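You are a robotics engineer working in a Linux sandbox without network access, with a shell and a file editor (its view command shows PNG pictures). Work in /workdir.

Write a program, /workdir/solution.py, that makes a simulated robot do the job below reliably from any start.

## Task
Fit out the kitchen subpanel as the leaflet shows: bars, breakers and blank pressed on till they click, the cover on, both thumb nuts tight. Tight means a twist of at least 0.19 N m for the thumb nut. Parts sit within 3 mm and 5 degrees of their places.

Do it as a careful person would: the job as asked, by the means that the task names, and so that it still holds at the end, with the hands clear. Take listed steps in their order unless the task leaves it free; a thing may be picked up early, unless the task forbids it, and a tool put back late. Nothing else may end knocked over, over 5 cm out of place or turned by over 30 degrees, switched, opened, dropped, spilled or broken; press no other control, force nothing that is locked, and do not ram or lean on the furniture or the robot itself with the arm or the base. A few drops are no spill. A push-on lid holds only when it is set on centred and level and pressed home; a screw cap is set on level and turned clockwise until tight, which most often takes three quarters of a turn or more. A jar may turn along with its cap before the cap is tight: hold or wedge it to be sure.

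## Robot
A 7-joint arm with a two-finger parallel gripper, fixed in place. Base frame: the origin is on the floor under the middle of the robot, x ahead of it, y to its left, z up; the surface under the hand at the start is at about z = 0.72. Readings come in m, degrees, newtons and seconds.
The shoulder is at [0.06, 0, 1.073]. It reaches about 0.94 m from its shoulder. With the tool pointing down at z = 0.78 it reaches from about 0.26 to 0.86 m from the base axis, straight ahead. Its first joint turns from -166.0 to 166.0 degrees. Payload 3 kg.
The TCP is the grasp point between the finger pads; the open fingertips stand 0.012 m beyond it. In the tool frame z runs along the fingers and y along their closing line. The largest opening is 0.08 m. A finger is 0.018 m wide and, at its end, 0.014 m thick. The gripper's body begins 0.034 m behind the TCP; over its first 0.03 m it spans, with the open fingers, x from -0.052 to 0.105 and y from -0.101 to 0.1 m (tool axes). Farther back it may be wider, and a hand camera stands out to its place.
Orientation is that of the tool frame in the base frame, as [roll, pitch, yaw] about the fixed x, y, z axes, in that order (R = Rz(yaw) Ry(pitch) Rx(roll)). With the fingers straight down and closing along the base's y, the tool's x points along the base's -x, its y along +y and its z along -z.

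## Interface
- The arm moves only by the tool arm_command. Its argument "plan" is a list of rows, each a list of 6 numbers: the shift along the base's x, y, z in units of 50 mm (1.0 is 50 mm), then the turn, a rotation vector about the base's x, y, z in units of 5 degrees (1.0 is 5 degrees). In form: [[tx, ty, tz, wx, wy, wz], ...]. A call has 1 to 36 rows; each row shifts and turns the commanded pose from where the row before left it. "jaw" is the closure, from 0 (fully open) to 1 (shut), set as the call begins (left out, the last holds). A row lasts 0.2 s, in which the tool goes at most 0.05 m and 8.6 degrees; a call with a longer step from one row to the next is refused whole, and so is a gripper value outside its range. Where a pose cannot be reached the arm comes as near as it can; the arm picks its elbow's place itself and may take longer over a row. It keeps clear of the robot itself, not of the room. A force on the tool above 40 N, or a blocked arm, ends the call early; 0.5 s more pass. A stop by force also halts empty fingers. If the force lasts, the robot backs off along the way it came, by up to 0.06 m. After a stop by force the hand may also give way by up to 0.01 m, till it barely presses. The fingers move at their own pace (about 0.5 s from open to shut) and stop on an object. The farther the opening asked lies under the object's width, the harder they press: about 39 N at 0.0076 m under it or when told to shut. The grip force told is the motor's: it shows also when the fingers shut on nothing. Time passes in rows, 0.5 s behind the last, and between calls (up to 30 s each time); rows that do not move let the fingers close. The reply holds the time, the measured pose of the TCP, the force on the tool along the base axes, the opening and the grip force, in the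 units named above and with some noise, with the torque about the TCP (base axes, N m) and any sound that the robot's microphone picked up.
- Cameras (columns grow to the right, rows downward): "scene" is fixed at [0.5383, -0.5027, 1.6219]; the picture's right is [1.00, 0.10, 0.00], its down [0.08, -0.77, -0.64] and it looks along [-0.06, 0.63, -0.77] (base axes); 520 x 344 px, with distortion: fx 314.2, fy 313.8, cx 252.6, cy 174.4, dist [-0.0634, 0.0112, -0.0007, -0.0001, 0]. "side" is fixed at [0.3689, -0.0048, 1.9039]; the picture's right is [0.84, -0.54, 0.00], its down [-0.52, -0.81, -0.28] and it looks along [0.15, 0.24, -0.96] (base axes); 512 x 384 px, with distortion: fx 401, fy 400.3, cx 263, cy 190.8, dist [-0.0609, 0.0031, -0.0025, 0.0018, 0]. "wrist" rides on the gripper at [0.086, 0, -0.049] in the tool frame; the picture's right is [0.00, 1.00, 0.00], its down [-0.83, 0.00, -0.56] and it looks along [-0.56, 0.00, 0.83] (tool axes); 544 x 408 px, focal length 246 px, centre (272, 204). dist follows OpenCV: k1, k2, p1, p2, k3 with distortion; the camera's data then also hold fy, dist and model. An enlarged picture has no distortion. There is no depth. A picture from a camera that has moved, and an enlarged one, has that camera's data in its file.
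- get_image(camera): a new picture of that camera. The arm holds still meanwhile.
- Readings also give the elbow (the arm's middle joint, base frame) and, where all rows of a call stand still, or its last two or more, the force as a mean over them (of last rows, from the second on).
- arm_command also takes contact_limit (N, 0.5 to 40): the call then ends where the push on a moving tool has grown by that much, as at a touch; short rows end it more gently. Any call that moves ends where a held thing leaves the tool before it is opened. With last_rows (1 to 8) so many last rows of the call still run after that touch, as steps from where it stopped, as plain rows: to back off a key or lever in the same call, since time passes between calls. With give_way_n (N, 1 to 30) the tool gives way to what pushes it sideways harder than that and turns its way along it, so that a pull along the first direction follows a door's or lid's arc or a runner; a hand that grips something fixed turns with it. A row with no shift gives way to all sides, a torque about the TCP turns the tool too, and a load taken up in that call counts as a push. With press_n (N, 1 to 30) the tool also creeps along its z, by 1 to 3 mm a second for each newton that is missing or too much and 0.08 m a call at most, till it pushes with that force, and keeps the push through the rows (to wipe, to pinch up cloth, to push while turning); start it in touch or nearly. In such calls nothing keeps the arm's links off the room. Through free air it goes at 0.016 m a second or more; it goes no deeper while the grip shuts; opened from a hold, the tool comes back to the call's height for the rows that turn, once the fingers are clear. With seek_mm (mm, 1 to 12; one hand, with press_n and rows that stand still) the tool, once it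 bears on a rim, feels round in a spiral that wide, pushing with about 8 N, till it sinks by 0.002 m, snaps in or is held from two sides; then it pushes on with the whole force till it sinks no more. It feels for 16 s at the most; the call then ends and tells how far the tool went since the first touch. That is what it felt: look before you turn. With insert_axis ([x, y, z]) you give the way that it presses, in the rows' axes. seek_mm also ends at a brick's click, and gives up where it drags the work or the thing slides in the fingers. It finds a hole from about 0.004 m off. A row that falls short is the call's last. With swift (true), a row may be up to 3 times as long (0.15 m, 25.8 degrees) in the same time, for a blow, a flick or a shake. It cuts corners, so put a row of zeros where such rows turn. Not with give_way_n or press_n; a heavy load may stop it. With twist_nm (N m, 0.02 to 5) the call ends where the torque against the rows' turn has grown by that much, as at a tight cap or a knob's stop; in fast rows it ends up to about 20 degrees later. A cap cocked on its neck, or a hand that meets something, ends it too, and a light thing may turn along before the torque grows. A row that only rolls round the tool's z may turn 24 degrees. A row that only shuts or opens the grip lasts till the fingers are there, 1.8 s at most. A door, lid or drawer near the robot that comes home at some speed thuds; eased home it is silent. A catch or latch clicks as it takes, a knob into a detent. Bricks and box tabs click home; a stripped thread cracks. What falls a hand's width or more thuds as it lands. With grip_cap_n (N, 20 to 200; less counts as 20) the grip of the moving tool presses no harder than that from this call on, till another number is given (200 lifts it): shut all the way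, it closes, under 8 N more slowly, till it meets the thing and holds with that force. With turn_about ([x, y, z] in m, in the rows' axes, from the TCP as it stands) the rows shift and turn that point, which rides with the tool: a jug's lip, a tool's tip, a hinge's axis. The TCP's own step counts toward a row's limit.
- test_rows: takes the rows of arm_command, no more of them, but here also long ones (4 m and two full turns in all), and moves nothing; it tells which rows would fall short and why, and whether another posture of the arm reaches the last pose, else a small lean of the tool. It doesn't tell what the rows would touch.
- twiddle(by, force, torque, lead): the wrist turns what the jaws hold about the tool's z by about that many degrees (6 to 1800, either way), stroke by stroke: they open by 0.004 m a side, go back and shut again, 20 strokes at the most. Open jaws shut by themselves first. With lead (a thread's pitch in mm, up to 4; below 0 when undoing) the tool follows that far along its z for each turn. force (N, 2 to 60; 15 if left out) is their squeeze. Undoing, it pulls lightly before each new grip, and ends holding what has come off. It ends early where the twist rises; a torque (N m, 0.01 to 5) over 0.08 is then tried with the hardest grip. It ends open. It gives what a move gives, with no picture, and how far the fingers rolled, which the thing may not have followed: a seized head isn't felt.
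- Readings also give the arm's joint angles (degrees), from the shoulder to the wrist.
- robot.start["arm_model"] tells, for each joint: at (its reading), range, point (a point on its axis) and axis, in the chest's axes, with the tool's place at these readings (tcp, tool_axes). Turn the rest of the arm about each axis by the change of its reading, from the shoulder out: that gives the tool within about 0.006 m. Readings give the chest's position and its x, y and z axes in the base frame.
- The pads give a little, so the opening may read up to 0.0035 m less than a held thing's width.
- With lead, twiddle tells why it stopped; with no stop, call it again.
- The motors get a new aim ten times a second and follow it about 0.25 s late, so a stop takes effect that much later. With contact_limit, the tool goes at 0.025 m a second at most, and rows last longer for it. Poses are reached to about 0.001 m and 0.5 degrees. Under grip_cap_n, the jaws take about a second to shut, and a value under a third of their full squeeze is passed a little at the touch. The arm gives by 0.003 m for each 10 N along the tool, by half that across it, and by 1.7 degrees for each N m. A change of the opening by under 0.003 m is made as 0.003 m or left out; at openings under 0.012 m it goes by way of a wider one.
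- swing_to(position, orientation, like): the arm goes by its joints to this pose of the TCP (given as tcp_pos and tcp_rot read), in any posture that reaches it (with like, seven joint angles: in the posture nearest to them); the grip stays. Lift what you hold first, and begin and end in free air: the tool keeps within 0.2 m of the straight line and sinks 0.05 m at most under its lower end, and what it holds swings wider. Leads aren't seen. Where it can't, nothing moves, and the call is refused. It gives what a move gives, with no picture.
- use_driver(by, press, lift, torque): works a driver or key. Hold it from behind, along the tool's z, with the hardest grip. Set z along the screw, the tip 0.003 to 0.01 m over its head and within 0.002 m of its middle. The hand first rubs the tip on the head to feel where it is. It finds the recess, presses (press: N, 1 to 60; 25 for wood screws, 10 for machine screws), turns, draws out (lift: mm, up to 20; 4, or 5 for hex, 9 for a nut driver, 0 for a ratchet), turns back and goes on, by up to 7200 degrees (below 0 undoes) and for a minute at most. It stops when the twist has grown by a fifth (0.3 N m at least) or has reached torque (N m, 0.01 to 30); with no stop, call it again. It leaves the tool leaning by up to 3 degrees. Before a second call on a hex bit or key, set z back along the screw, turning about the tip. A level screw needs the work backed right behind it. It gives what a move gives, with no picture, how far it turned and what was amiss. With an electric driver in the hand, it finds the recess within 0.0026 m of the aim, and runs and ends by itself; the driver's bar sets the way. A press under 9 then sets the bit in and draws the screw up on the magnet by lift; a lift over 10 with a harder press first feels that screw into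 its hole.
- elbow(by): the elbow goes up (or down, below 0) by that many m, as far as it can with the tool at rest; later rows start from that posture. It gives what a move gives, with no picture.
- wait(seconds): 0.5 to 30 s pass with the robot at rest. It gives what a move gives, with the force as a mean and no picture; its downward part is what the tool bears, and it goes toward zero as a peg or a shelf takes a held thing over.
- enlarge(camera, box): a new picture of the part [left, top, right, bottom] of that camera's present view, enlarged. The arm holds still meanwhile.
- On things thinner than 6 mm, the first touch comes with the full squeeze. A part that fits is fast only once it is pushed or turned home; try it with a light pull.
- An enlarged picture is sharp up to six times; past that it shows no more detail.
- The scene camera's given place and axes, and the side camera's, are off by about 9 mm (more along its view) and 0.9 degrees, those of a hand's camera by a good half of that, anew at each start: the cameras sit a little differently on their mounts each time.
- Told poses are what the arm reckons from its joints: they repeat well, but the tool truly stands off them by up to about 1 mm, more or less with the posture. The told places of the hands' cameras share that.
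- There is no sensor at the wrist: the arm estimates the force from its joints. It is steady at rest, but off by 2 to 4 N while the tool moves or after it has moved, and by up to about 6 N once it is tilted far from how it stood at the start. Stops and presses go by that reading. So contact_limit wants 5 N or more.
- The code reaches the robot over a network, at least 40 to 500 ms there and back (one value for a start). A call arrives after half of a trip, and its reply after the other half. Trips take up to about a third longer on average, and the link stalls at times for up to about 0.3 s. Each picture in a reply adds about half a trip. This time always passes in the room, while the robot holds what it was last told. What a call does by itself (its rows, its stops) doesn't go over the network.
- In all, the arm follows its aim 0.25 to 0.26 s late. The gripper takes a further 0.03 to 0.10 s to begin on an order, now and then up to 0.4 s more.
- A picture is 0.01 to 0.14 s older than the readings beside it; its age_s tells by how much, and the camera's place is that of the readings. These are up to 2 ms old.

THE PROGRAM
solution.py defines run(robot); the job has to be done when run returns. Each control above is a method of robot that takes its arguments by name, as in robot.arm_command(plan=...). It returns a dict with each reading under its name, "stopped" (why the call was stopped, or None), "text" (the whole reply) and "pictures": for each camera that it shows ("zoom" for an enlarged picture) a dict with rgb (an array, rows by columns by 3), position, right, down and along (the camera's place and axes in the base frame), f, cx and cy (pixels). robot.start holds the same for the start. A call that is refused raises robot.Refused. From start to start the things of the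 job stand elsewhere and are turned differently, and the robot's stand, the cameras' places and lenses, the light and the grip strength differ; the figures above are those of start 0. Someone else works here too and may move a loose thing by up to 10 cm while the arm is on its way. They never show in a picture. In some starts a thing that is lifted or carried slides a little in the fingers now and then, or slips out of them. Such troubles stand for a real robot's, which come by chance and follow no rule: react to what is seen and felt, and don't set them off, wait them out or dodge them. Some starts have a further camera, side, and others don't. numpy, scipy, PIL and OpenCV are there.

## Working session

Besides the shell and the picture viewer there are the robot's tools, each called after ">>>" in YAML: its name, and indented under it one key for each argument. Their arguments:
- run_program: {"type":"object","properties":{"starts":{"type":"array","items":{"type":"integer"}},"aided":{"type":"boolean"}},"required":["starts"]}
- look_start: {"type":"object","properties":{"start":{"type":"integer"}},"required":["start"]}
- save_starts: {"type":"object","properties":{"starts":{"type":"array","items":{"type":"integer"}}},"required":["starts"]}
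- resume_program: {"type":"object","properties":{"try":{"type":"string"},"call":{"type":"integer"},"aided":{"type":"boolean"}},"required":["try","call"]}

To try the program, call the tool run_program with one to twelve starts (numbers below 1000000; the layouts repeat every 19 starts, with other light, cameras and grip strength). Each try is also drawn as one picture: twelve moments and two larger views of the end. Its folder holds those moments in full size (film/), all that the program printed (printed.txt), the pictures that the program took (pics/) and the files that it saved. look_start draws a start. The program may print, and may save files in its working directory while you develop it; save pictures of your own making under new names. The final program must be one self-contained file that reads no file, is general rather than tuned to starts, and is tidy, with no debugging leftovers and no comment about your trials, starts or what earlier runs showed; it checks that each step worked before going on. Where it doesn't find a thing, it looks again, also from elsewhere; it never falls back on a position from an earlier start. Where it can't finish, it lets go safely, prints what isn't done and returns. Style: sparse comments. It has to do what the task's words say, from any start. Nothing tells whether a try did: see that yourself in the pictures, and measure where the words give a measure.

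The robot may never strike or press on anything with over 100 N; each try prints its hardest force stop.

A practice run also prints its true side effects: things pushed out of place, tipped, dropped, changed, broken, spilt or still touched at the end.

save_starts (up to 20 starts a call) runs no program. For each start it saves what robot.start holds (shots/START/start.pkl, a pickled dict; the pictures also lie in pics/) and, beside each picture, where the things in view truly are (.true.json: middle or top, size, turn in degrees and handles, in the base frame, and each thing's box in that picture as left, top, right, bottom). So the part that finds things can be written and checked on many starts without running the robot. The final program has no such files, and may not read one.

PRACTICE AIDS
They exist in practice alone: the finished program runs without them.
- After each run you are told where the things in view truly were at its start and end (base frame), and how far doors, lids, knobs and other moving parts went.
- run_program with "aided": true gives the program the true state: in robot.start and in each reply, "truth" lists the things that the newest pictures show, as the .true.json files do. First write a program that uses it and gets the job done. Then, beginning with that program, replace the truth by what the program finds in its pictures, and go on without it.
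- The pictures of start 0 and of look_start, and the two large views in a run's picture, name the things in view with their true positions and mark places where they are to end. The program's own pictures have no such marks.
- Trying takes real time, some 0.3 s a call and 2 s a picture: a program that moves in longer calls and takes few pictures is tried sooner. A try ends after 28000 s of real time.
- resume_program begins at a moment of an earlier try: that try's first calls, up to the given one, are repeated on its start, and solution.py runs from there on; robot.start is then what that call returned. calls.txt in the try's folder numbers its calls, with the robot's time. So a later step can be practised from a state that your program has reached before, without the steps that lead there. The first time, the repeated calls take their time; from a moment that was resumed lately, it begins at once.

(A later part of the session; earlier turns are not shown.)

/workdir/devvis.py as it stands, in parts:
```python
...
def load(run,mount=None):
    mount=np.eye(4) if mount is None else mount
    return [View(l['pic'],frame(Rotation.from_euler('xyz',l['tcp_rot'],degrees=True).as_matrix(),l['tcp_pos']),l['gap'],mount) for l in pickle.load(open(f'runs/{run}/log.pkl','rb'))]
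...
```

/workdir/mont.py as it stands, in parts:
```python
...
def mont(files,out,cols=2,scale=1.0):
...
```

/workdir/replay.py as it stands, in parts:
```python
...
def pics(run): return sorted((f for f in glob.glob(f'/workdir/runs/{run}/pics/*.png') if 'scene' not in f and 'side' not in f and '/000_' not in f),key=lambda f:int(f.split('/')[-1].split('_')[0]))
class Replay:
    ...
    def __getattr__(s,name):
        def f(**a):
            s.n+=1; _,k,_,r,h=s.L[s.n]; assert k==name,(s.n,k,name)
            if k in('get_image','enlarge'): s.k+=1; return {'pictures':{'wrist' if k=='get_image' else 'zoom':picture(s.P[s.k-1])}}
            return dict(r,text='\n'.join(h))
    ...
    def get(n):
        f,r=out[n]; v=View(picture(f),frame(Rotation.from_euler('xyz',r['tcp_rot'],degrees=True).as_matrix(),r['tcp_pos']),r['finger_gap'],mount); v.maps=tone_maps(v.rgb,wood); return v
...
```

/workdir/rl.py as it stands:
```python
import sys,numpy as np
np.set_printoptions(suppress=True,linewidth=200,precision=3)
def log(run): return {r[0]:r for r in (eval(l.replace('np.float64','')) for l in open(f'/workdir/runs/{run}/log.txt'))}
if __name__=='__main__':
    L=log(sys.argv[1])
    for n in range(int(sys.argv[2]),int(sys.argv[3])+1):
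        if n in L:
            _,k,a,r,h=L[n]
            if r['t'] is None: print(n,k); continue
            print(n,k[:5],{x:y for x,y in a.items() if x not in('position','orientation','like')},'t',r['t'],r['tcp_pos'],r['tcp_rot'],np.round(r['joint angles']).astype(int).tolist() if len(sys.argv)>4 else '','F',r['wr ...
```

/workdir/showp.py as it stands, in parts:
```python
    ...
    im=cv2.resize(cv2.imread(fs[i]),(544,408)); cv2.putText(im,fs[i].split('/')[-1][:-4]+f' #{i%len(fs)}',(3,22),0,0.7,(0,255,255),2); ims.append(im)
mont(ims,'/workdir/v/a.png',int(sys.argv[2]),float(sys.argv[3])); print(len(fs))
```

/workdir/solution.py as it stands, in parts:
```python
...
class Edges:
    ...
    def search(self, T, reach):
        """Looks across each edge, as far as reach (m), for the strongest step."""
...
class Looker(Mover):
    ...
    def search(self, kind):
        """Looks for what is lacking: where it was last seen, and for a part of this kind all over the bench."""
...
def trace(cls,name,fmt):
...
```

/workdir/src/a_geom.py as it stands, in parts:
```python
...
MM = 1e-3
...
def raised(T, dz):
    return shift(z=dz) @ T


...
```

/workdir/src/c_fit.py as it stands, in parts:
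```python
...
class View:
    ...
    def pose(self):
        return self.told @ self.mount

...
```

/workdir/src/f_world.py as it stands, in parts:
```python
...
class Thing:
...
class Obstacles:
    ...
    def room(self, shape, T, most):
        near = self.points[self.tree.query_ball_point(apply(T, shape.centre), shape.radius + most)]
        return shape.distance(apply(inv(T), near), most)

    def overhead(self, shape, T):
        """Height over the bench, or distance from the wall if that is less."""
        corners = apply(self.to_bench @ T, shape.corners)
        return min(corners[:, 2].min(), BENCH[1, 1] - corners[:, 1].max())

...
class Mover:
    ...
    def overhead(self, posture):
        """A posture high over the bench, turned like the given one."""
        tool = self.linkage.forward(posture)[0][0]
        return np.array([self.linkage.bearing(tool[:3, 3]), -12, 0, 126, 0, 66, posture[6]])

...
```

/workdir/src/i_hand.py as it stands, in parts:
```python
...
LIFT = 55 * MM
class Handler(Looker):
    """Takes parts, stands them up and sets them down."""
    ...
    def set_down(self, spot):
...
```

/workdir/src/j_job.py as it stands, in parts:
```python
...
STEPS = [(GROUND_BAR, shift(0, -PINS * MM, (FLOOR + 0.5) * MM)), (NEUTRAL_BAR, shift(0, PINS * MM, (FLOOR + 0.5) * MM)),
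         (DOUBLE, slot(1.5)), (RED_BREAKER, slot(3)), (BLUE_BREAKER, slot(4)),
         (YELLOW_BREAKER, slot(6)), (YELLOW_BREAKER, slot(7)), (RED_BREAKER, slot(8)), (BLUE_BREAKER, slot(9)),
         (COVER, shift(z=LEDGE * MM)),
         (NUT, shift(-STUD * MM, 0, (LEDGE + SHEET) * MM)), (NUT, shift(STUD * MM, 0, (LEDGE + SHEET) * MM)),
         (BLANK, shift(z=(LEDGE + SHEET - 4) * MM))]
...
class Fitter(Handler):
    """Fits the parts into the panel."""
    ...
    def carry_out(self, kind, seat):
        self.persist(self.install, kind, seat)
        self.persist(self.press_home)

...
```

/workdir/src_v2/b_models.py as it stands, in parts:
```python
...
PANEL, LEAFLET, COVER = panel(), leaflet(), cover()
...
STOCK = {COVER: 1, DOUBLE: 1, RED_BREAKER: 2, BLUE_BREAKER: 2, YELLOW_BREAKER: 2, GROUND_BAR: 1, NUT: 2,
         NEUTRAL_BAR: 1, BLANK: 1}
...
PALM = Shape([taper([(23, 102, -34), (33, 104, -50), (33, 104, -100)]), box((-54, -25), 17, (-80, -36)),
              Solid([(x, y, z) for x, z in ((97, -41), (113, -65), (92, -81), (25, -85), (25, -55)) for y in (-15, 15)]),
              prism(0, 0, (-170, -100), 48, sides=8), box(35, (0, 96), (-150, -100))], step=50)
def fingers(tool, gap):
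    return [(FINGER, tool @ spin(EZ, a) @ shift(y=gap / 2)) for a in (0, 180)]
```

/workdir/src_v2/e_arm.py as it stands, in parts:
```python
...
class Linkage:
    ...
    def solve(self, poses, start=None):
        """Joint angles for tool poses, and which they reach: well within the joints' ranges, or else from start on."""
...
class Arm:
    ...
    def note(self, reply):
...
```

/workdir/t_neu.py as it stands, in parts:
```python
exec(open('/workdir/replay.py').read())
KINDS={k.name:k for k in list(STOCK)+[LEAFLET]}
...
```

```bash
cd /workdir && stat -c '%n %y' runs/028_start0/solution.py runs/028_start*/log.txt | cut -c1-60 | sed 's/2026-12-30//' | tr '\n' ';'; echo; cat > t_slip.py <<'E'
from rl import *
import glob,re
for d in sorted(glob.glob(f'runs/{sys.argv[1]}_start*')):
    run=d.split('/')[-1]
    try: L=log(run); T=open(d+'/trace.txt').read().split('\n')
    except Exception: continue
    for n,(_,k,a,r,h) in L.items():
        if 'left the tool' in (r['stopped'] or ''):
            g=max(m for m in L if m<n and L[m][2].get('jaw')==1.0)
            after=[l.strip() for l in T if re.search(r'inspect|forget',l) and int(l.split(' n')[-1])>=n][:2]
            print(run[9:],n,f"dt {r['t']-L[g][3]['t']:.1f} calls {n-g} lift {(r['tcp_pos'][2]-L[g][3]['tcp_pos'][2])*1e3:.0f} moved {np.linalg.norm(np.subtract(r['tcp_pos'],L[g][3]['tcp_pos'])[:2])*1e3:.0f}",k[:5],h,'|',' > '.join(re.sub(r' +',' ',x) for x in after))
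E
python3 t_slip.py 028; python3 t_slip.py 027
cat > showc.py <<'E'
exec(open('/workdir/replay.py').read())
import sys
ims=[]
for arg in sys.argv[3:]:
    run,ns=arg.split(':'); L=rl.log(run); P=dict(zip([n for n in sorted(L) if L[n][1] in('get_image','enlarge')],pics(run)))
    for n in eval('['+ns+']'):
        n=max(m for m in P if m<=n); im=cv2.resize(cv2.imread(P[n]),(544,408)); cv2.putText(im,f'{run[9:]}:{n}',(3,24),0,0.8,(0,255,255),2); ims.append(im)
mont(ims,'/workdir/v/a.png',int(sys.argv[1]),float(sys.argv[2]))
E
python3 showc.py 3 0.75 028_start0:760,769 028_start3:731,742,744 028_start7:490,496
```

```text
runs/028_start0/solution.py  04:28:47.009763089 +0;runs/028_start0/log.txt  04:50:41.063088106 +0000;runs/028_start10/log.txt  05:02:22.876621204 +0000;runs/028_start11/log.txt  04:53:19.016103873 +0000;runs/028_start12/log.txt  04:55:00.691721961 +0000;runs/028_start2/log.txt  04:53:45.776908526 +0000;runs/028_start3/log.txt  04:51:20.920228780 +0000;runs/028_start4/log.txt  04:56:01.783176999 +0000;runs/028_start5/log.txt  04:55:14.708164525 +0000;runs/028_start6/log.txt  04:51:24.042047304 +0000;runs/028_start7/log.txt  04:44:49.544085252 +0000;runs/028_start8/log.txt  04:55:26.394459729 +0000;runs/028_start9/log.txt  04:54:13.517835072 +0000;
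0 389 dt 2.7 calls 2 lift 106 moved 0 arm_c ['heard: thud'] | forget red [-525. -54.] rest2 n389 > inspect True red [-507. -48.] rest2 n394
0 528 dt 1.5 calls 1 lift 54 moved 1 arm_c [] | forget blu [-402. -6.] rest0 n528 > inspect True blu [-378. -1.] rest2 n534
0 740 dt 1.5 calls 1 lift 54 moved 0 arm_c [] | forget thu [ 277. -130.] rest0 n740 > inspect True thu [ 276. -129.] rest0 n746
0 754 dt 2.5 calls 2 lift 80 moved 1 arm_c [] | forget thu [ 277. -130.] rest0 n754 > inspect True thu [ 253. -172.] rest0 n760
10 477 dt 5.9 calls 3 lift 177 moved 189 swing ['heard: thud'] | forget thu [266. -83.] rest0 n477 > inspect True cov [347. 41.] rest0 n483
4 514 dt 5.6 calls 3 lift 109 moved 181 swing ['heard: thud'] | forget blu [-259. 41.] rest2 n514 > inspect True blu [-227. 96.] rest2 n519
5 102 dt 1.4 calls 1 lift 55 moved 0 arm_c [] | forget gro [-601. -131.] rest0 n102 > inspect True gro [-533. -135.] rest1 n110
5 279 dt 1.3 calls 1 lift 53 moved 0 arm_c [] | forget red [-349. 120.] rest0 n279 > inspect True red [-349. 121.] rest0 n285
5 336 dt 5.8 calls 3 lift 94 moved 36 swing [] | forget blu [-361. 135.] rest0 n336 > inspect True blu [-102. -188.] rest2 n342
5 388 dt 1.2 calls 1 lift 54 moved 0 arm_c [] | forget blu [374. -79.] rest0 n388 > inspect True blu [379. -78.] rest0 n394
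7 79 dt 3.8 calls 2 lift 41 moved 189 swing [] | forget gro [-599. 94.] rest0 n79 > inspect True gro [-597. 94.] rest0 n90
8 98 dt 4.8 calls 3 lift 114 moved 143 swing [] | forget gro [-238. 35.] rest0 n98 > inspect True gro [-280. 21.] rest1 n103
8 114 dt 5.8 calls 4 lift 40 moved 107 arm_c [] | forget gro [-375. -55.] rest1 n114 > inspect True gro [-399. -54.] rest1 n123
8 355 dt 1.5 calls 1 lift 55 moved 1 arm_c [] | forget blu [-301. -30.] rest2 n355 > inspect True blu [-342. -214.] rest2 n361
8 454 dt 1.7 calls 1 lift 55 moved 0 arm_c [] | forget yel [-504. -87.] rest2 n454 > inspect True yel [-487. -99.] rest2 n460
8 598 dt 5.6 calls 3 lift 98 moved 67 swing [] | forget blu [-344. -81.] rest0 n598 > inspect True blu [-329. -3.] rest2 n604
10 324 dt 1.6 calls 1 lift 55 moved 0 arm_c [] | forget yel [-496. 51.] rest2 n324 > inspect True yel [-495. 48.] rest2 n330
8 327 dt 1.4 calls 1 lift 49 moved 1 arm_c [] | forget thu [248. 147.] rest0 n327 > inspect True thu [252. 148.] rest0 n333
8 579 dt 1.9 calls 1 lift 55 moved 0 arm_c [] | forget thu [249. 147.] rest0 n579 > inspect True thu [232. 111.] rest0 n585
8 1226 dt 1.6 calls 1 lift 55 moved 1 arm_c [] | forget thu [223. 71.] rest0 n1226 > inspect True thu [223. 68.] rest0 n1232
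8 1342 dt 3.0 calls 2 lift 46 moved 1 swing [] | forget thu [225. 70.] rest0 n1342 > inspect True thu [222. 71.] rest0 n1348
8 1406 dt 1.6 calls 1 lift 55 moved 1 arm_c [] | forget thu [223. 70.] rest0 n1406 > inspect True thu [226. 65.] rest0 n1412
```

View /workdir/v/a.png

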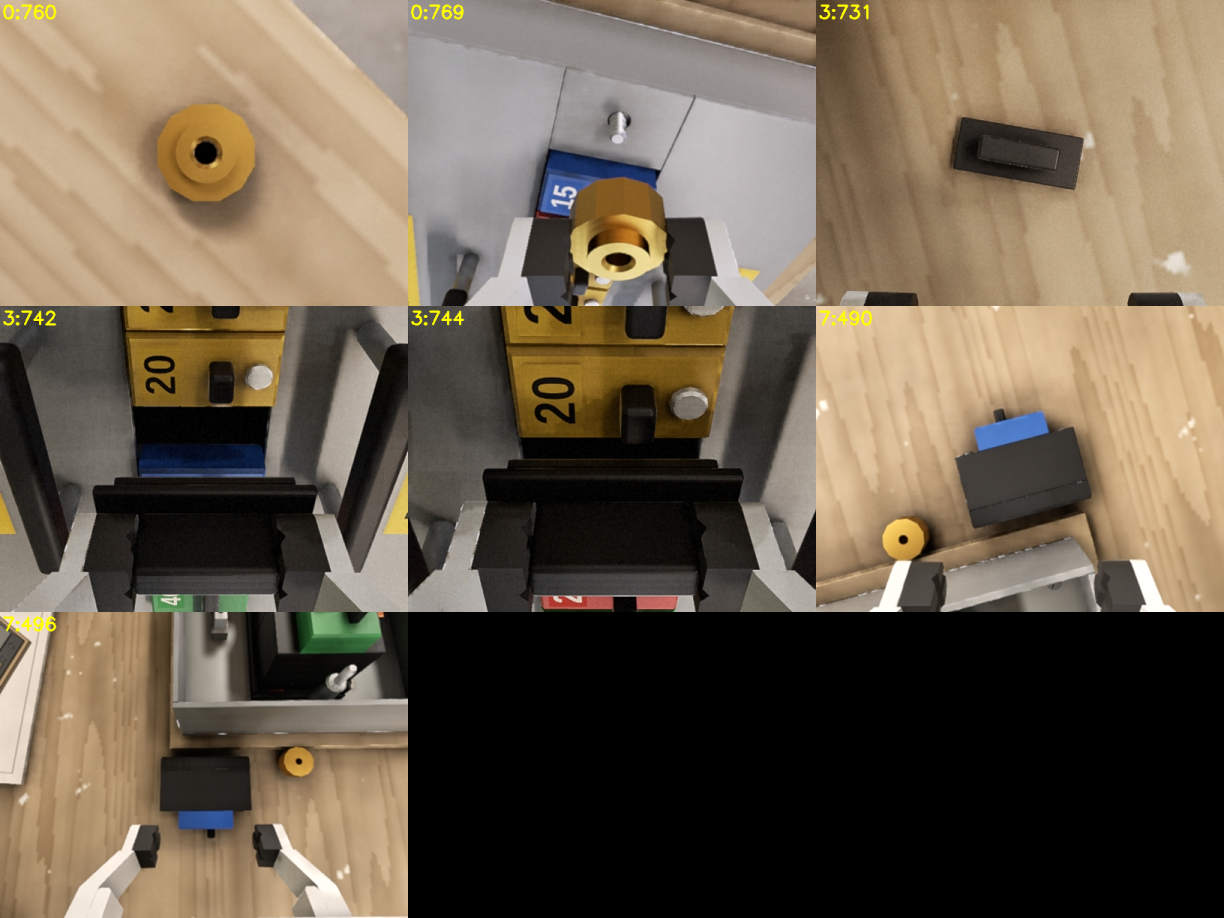

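```bash
cd /workdir && cat > t_way.py <<'E'
exec(open('/workdir/replay.py').read())
KINDS={k.name:k for k in list(STOCK)+[LEAFLET]}
def resume_replay(run,start,ck):
    L=pickle.load(open(f'runs/{run}/ck_{ck}.pkl','rb')); r=Replay(run,start); r.n=L['n']; r.k=sum(1 for n in r.L if n<=r.n and r.L[n][1] in('get_image','enlarge'))
    j=Fitter(r); j.arm.note(dict(r.L[r.n][3],text='')); j.arm.aim=L['aim']; j.panel=L['panel']; j.arm.mount[:]=L['mount']; j.wood=L['wood']
    for n,T,f in L['things']: j.things.append(Thing(KINDS[n],T)); j.things[-1].fitted=f
    return j
if __name__=='__main__':
  for s,ck in ((7,8),(12,5),(8,4)):
    j=resume_replay(f'028_start{s}',s,ck); u=Handler.usable
    def us(self,pose,grips,ob,count=6,margin=3*MM):
        r=u(self,pose,grips,ob,count,margin)
        if margin==MM and not r:
            T=pose@grips[0].pose; q,ok=self.linkage.solve([T,raised(T,LIFT)]); t=self.current
            print(s,'reach',ok,'rooms',[round(ob.room(sh,U,.012)*1e3,1) for sh,U in fingers(T,grips[0].gap)+[(PALM,T)]],'low',[round(ob.overhead(sh,U)*1e3,1) for sh,U in fingers(T,grips[0].gap)+[(PALM,T)]],'thing low',round(ob.overhead(t.kind.shape,pose)*1e3,1),'tilt',np.degrees(np.arccos(pose[2,:3]@t.kind.rests[t.rest][2,:3])).round(1))
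        return r
    Handler.usable=us
    try: j.carry_out(*STEPS[ck])
    except Exception as e: print(type(e),e)
    Handler.usable=u
E
python3 t_way.py 2>&1 | grep -v Trying | head -20; for s in 8 12; do grep -B2 -A3 "met something" runs/028_start$s/trace.txt | cut -c1-120; done; grep -A8 "^blank" runs/02[78]_start*/trace.txt | grep sight | cut -c1-110
```

```text
7 reach [ True  True] rooms [12.0, 12.0, 12.0] low [np.float64(1.0), np.float64(1.1), np.float64(4.6)] thing low -1.6 tilt 0.0
7 reach [ True  True] rooms [12.0, 12.0, 12.0] low [np.float64(0.8), np.float64(0.8), np.float64(4.4)] thing low -1.8 tilt 0.0
7 reach [ True  True] rooms [12.0, 12.0, 12.0] low [np.float64(0.8), np.float64(0.9), np.float64(4.4)] thing low -1.8 tilt 0.1
7 reach [ True  True] rooms [12.0, 12.0, 12.0] low [np.float64(0.9), np.float64(1.0), np.float64(4.5)] thing low -1.6 tilt 0.1
7 reach [ True  True] rooms [12.0, 12.0, 12.0] low [np.float64(0.8), np.float64(0.9), np.float64(4.4)] thing low -1.7 tilt 0.1
7 reach [ True  True] rooms [12.0, 12.0, 12.0] low [np.float64(0.8), np.float64(0.8), np.float64(4.4)] thing low -1.8 tilt 0.1
7 reach [ True  True] rooms [12.0, 12.0, 12.0] low [np.float64(0.8), np.float64(0.9), np.float64(4.4)] thing low -1.7 tilt 0.1
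7 reach [ True  True] rooms [12.0, 12.0, 12.0] low [np.float64(0.8), np.float64(0.9), np.float64(4.4)] thing low -1.8 tilt 0.1
7 reach [ True  True] rooms [12.0, 12.0, 12.0] low [np.float64(0.8), np.float64(0.9), np.float64(4.3)] thing low -1.8 tilt 0.1
7 reach [ True  True] rooms [12.0, 12.0, 12.0] low [np.float64(0.8), np.float64(0.9), np.float64(4.4)] thing low -1.7 tilt 0.1
7 reach [ True  True] rooms [12.0, 12.0, 12.0] low [np.float64(0.7), np.float64(0.8), np.float64(4.3)] thing low -1.8 tilt 0.1
7 reach [ True  True] rooms [12.0, 12.0, 12.0] low [np.float64(0.9), np.float64(1.0), np.float64(4.5)] thing low -1.6 tilt 0.1
<class '__main__.Trouble'> something is in the way of the blue breaker
12 reach [ True  True] rooms [12.0, 12.0, 12.0] low [np.float64(1.1), np.float64(1.0), np.float64(4.5)] thing low -1.6 tilt 0.1
8 reach [ True  True] rooms [12.0, 12.0, np.float64(11.1)] low [np.float64(1.0), np.float64(0.9), np.float64(20.7)] thing low -2.3 tilt 0.1
blank
  inspect True bla [-510.   48.] rest0 n942
  take: TROUBLE the hand met something n948
  inspect True bla [-511.   48.] rest0 n952
  take tilt 0 w 33.4 gap 33.3 grip 41.3 F 0.7 n960
  sight hand 0.95 [-1.2 -0.2  0.8 -0.3 -3.3  0.2] panel 0.90 [-0.3  0.1  0. ] n964
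blue breaker
  inspect True blu [-417.  -63.] rest2 n502
  take: TROUBLE the hand met something n508
  inspect True blu [-418.  -62.] rest2 n512
  take: TROUBLE something is in the way of the blue breaker n515
  inspect True blu [-418.  -62.] rest2 n519
  take: TROUBLE the hand met something n525
  inspect True blu [-418.  -63.] rest2 n529
  take: TROUBLE something is in the way of the blue breaker n532
  inspect True blu [-418.  -62.] rest2 n536
runs/027_start1/trace.txt-  sight hand 0.96 [-1.2 -0.   0.3 -0.  -2.7  0.1] panel 0.79 [ 0.1 -0.   0. ] n1087
runs/027_start1/trace.txt-  sight hand 0.99 [-0.3  0.  -0.2 -0.  -2.8  0.2] panel 0.99 [0.1 0.1 0. ] n1089
runs/028_start11/trace.txt-  sight hand 0.97 [-1.6 -0.1  1.5 -0.  -3.2 -0.2] panel 0.85 [ 0.1 -0.1 -0. ] n780
runs/028_start11/trace.txt-  sight hand 0.96 [-1.1 -0.1  1.3  0.  -3.1 -0.2] panel 0.99 [ 0.1 -0.2  0. ] n782
runs/028_start12/trace.txt-  sight hand 0.93 [-2.7  0.1  1.4  0.2 -2.7 -0.2] panel 0.83 [-0.   0.1  0. ] n920
runs/028_start12/trace.txt-  sight hand 0.96 [-1.9  0.2  0.9  0.2 -2.8 -0.2] panel 0.99 [ 0.2 -0.  -0. ] n922
runs/028_start2/trace.txt-  sight hand 0.95 [-1.5 -0.2  2.  -0.2 -2.5  0.1] panel 0.82 [0.1 0.  0. ] n836
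runs/028_start2/trace.txt-  sight hand 0.97 [-0.8 -0.2  1.7 -0.3 -2.4  0.1] panel 0.93 [-0.4  0.4  0. ] n838
runs/028_start3/trace.txt-  sight hand 0.76 [-2.2  0.1  1.9 -0.   2.4  0.1] panel 0.87 [ 0.2  0.1 -0. ] n742
runs/028_start3/trace.txt-  sight hand 0.88 [-2.9  0.2  2.5  0.1  6.9  0.2] panel 0.99 [ 0.2  0.4 -0. ] n744
runs/028_start4/trace.txt-  sight hand 0.92 [-1.  -0.2  0.5 -0.2 -2.7 -0. ] panel 0.83 [ 0.4  0.4 -0. ] n881
runs/028_start4/trace.txt-  sight hand 0.96 [-0.4 -0.2  0.2 -0.3 -3.5  0. ] panel 0.98 [0.2 0.3 0. ] n883
runs/028_start5/trace.txt-  sight hand 0.98 [-0.9  0.1  5.6 -0.  -3.2 -0. ] panel 0.85 [ 0.3 -0.  -0. ] n953
runs/028_start5/trace.txt-  sight hand 0.97 [-1.3  0.1  6.1 -0.  -2.2 -0. ] panel 0.97 [ 0.1 -0.1 -0. ] n955
runs/028_start6/trace.txt-  sight hand 0.93 [-2.   0.   1.7 -0.1 -3.   0.1] panel 0.84 [0.1 0.1 0. ] n758
runs/028_start6/trace.txt-  sight hand 0.96 [-1.5 -0.   1.5 -0.2 -3.3  0.1] panel 0.98 [ 0.3  0.3 -0. ] n760
runs/028_start8/trace.txt-  sight hand 0.95 [-1.2 -0.2  0.8 -0.3 -3.3  0.2] panel 0.90 [-0.3  0.1  0. ] n964
runs/028_start8/trace.txt-  sight hand 0.95 [-0.3 -0.2  0.4 -0.4 -3.5  0.3] panel 0.99 [ 0.4 -0.1 -0. ] n966
runs/028_start9/trace.txt-  sight hand 0.95 [-0.9 -0.1  0.9 -0.1 -2.6 -0.2] panel 0.84 [0. 0. 0.] n776
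runs/028_start9/trace.txt-  sight hand 0.97 [-0.3 -0.2  0.6 -0.2 -2.4 -0.1] panel 0.99 [-0.  -0.2  0. ] n778
```

```bash
cd /workdir && python3 rl.py 028_start12 506 508 | cut -c1-220; python3 rl.py 028_start12 523 525 | cut -c1-220; python3 rl.py 028_start8 946 948 | cut -c1-220; python3 - <<'E'
import glob,re,numpy as np
for d in sorted(glob.glob('runs/028_start*')):
    k=''
    for l in open(d+'/trace.txt'):
        if not l.startswith((' ','check','stock')): k=l.strip()
        m=re.search(r'(sight hand|set_down.*ag) ([\d.]+).*?\[(.*?)\]',l)
        if m and k!='blank':
            v=np.array(m[3].split(),float)
            if abs(v[4])>3 or abs(v[0])>3 or abs(v[2])>3 or 0<float(m[2])<.6: print(d[14:],k[:8],m[1][:16],m[2],v,l.split()[-1])
E
for s in 0 2 3 4 5 6 7 8 9 10 11 12; do echo -n "$s: "; grep -E "lower_to touch" runs/028_start$s/trace.txt | awk '{printf "%s ",$3}'; echo -n " | last press: "; grep -B1 checkpoint runs/028_start$s/trace.txt | grep press | awk '{printf "%s ",$2}'; echo; done
```

```text
506 arm_c {'plan': 1} t 777.3 [0.1498, 0.6014, 0.7857] [-179.8, 13.2, 48.3]  F [0.0, 1.7, 0.3] Mz 0.09 gap 0.0568  
507 arm_c {'plan': 2, 'contact_limit': 9} t 779.6 [0.1499, 0.602, 0.7553] [-180.0, 13.3, 48.2]  F [0.0, 0.1, 2.2] Mz 0.03 gap 0.0568 stopped in row 2: the force on the tool changed by as much as was aske 
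508 arm_c {'plan': 1} t 780.4 [0.15, 0.6017, 0.7895] [-179.6, 12.9, 48.3]  F [-0.7, 2.0, -1.3] Mz 0.02 gap 0.0568  
523 arm_c {'plan': 1} t 802.0 [0.1528, 0.6036, 0.7935] [-179.7, 28.0, 47.6]  F [-0.7, 1.0, 2.1] Mz 0.17 gap 0.0568  
524 arm_c {'plan': 2, 'contact_limit': 9} t 804.7 [0.1522, 0.604, 0.7523] [-179.7, 28.0, 47.5]  F [0.2, -0.1, 4.5] Mz 0.09 gap 0.0568 stopped in row 2: the force on the tool changed by as much as was aske 
525 arm_c {'plan': 2} t 805.7 [0.1521, 0.6033, 0.7987] [-179.6, 27.9, 47.6]  F [-1.7, 0.7, 2.1] Mz 0.06 gap 0.0568  
946 arm_c {'plan': 1} t 1458.8 [0.1469, 0.7283, 0.7885] [-179.9, 0.3, -130.0]  F [0.2, 1.5, 1.2] Mz -0.03 gap 0.047  
947 arm_c {'plan': 2, 'contact_limit': 9} t 1461.8 [0.147, 0.7282, 0.7388] [180.0, 0.3, -130.0]  F [-0.9, 0.5, 1.5] Mz -0.12 gap 0.047 stopped in row 2: the force on the tool changed by as much as was aske 
948 arm_c {'plan': 2} t 1462.7 [0.1464, 0.7272, 0.7928] [179.8, 0.0, -130.0]  F [0.1, 0.2, 1.2] Mz -0.05 gap 0.047  
0 blue bre sight hand 0.81 [0.6 0.4 4.1 0.2 0.2 0. ] n245
0 blue bre sight hand 0.82 [0.4 0.4 4.3 0.3 0.1 0.1] n247
0 yellow b sight hand 0.78 [-0.1  0.   6.3 -0.1 -1.2 -0.3] n309
0 yellow b sight hand 0.80 [ 0.4  0.1  5.9 -0.  -1.7 -0.2] n311
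0 yellow b set_down tilt 48 0.97 [ 4.   0.2  5.9  0.1  2.  -0. ] n342
0 yellow b sight hand 0.76 [ 0.1  0.5  4.3  0.3  0.6 -0.2] n359
0 yellow b sight hand 0.74 [ 0.1  0.5  4.3  0.1  0.5 -0. ] n361
0 red brea set_down tilt 43 0.98 [ 0.2  0.3  1.4  0.2 -3.5 -0.2] n456
0 red brea sight hand 0.75 [ 1.   0.5  4.3  0.3 -0.6  0.1] n473
0 blue bre set_down tilt 9  0.66 [ 0.  -0.   1.3 -0.1  3.5  0. ] n498
0 thumb nu set_down tilt 22 1.00 [ 3.1  0.   0.2 -0.5 -0.4 -0.2] n730
0 thumb nu sight hand 0.86 [ 2.   0.2  4.5  0.3 -1.4 -0. ] n769
0 thumb nu sight hand 0.83 [ 2.7  0.2  3.9  0.3 -1.1 -0. ] n771
10 red brea sight hand 0.79 [ 0.2  0.1  7.9 -0.   0.5 -0.3] n226
10 red brea sight hand 0.82 [-0.   0.1  8.1  0.1  0.7 -0.2] n228
10 blue bre sight hand 0.77 [ 1.2  0.1  7.1  0.1 -0.1 -0.2] n272
10 blue bre sight hand 0.84 [ 1.1  0.1  7.1  0.2  0.5 -0.3] n274
10 cover set_down tilt 9  0.57 [-0.7  0.  -0.5  0.   2.1  0.3] n461
4 yellow b sight hand 0.80 [ 0.2 -0.1  6.6 -0.2 -1.3  0. ] n401
4 yellow b sight hand 0.81 [ 0.5  0.   6.4 -0.2 -1.4 -0.1] n403
4 yellow b sight hand 0.95 [-0.   0.3  6.9  0.2 -2.4  0.1] n447
4 blue bre sight hand 0.81 [ 0.8 -0.   5.4 -0.1 -1.7  0. ] n567
4 blue bre sight hand 0.98 [ 0.8 -0.   5.7 -0.2 -2.2 -0.3] n569
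8 ground b sight hand 0.74 [-1.2 -0.1  5.1 -0.2  1.   0.4] n147
8 ground b sight hand 0.82 [-0.8  0.1  4.5 -0.2  1.   0.2] n149
8 yellow b sight hand 0.81 [-0.4 -0.   6.8 -0.1 -1.6  0.1] n501
8 yellow b sight hand 0.97 [-0.2  0.2  6.6 -0.1 -2.4  0.2] n503
8 blue bre sight hand 0.72 [ 0.1  0.   6.7 -0.1 -1.   0.2] n642
8 blue bre sight hand 0.98 [ 1.   0.1  7.4 -0.1 -2.5  0.1] n644
9 red brea set_down tilt 59 0.82 [-4.4 -0.2  0.7 -0.1 10.9 -0.1] n387
9 blue bre set_down tilt 29 0.67 [-4.2  0.2  2.3 -0.2 11.5  0.4] n428
0: 1.6 0.4 -0.2 0.7 -0.2 9.3 0.2 0.1 -0.0 -0.9 -0.4 -3.3  | last press: 12 12 28 20 28 28 28 20 20 
2: 1.9 2.2 0.3 0.1 0.3 0.4 0.1 0.4 -0.3 -0.9 2.0 2.3 0.3  | last press: 28 20 20 20 20 28 20 20 20 20 
3: 2.5 1.5 0.8 0.5 1.0 0.8 0.8 0.9 0.6 -0.3 3.0 3.0 0.9  | last press: 20 20 28 20 20 20 20 28 20 
4: 2.3 2.4 0.8 0.6 0.7 0.7 0.7 0.6 0.6 -0.4 2.2 2.2 0.6  | last press: 20 28 28 20 20 20 20 20 20 20 
5: 1.9 2.4 0.3 0.6 0.8 0.4 0.4 0.7 0.5 -0.7 2.0 0.7 0.8  | last press: 12 12 28 20 12 12 12 20 20 20 
6: 2.1 2.1 0.3 0.3 0.5 0.6 0.4 0.4 0.8 -0.5 2.3 0.3 0.5  | last press: 20 20 20 20 20 20 20 20 20 20 
7: 2.4 2.5 0.5 0.9 1.3 0.9 1.1 0.7  | last press: 12 20 28 20 20 20 20 20 
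8: 0.8 2.5 0.7 1.0 0.9 0.7 0.7 0.8 0.3 -0.8 1.1 0.6 0.8  | last press: 20 20 28 20 20 20 20 20 20 20 
9: 2.4 2.3 1.0 0.8 0.5 0.7 0.6 0.9 0.8 -0.6 0.7 0.5 0.6  | last press: 28 20 20 20 20 28 20 20 20 20 
10: 1.1 2.3 0.7 0.7 0.7 0.6 0.9 1.3 0.6 -0.6 0.2  | last press: 20 20 28 20 28 28 20 28 
11: 1.8 1.4 0.7 1.0 0.6 0.6 0.8 0.6 0.7 -0.7 0.3 3.1 0.7  | last press: 12 20 20 20 20 12 28 20 20 20 
12: 2.5 1.2 0.8 1.0 1.0 1.3 1.0 0.8 0.5 -0.3 0.1 0.7 0.7  | last press: 12 20 28 28 28 20 20 20 28 20 
```

```bash
cd /workdir && python3 showc.py 3 0.75 028_start12:502,505,522 028_start0:303,306 028_start10:483; grep -A4 "touch 9.3" runs/028_start0/trace.txt | cut -c1-100;  python3 rl.py 028_start12 536 546 | cut -c1-160
```

```text
  lower_to touch 9.3 n313
  press 12 z 805.3 F 6.46 snaps 5 pops 0 n314
  press 12 z 805.1 F 9.69 snaps 5 pops 0 n315
  press 20 z 805.0 F 18.06 snaps 5 pops 0 n316
  press 28 z 804.0 F 26.09 snaps 6 pops 0 n317
536 enlarge
537 arm_c {'plan': 3, 'jaw': 0.2875000000000001} t 822.6 [0.0958, 0.6057, 0.8427] [-179.8, -34.1, -30.0]  F [0.7, 2.0, 0.5] Mz -0.31 gap 0.0568  
538 swing {} t 826.2 [0.1524, 0.6045, 0.7987] [-179.6, 19.9, 48.8]  F [-0.3, 1.1, 1.8] Mz -0.09 gap 0.0568  
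539 get_image
540 arm_c {'plan': 1} t 827.2 [0.1513, 0.6035, 0.7938] [-179.6, 19.9, 48.3]  F [0.6, 2.0, 1.9] Mz 0.1 gap 0.0568  
541 arm_c {'plan': 2, 'contact_limit': 9} t 829.8 [0.1517, 0.604, 0.7434] [-179.6, 20.0, 48.3]  F [-1.9, 0.7, 2.0] Mz 0.17 gap 0.0568  
542 arm_c {'plan': 3, 'jaw': 1.0} t 831.2 [0.1517, 0.6037, 0.7434] [-179.6, 20.0, 48.0]  F [-1.8, 0.0, 2.1] Mz 0.23 gap 0.0438  
543 arm_c {'plan': 4} t 832.6 [0.1514, 0.6034, 0.7979] [-179.6, 19.9, 48.0]  F [-1.4, -0.6, -1.3] Mz 0.0 gap 0.0438  
544 arm_c {'plan': 3} t 833.8 [0.1519, 0.6039, 0.8733] [-179.7, 19.9, 48.0]  F [-0.7, 0.5, 0.4] Mz -0.09 gap 0.0438  
545 swing {} t 836.0 [0.0896, 0.5709, 0.8335] [142.8, -10.7, 20.0]  F [1.4, -0.9, -0.4] Mz 0.02 gap 0.0438  
```

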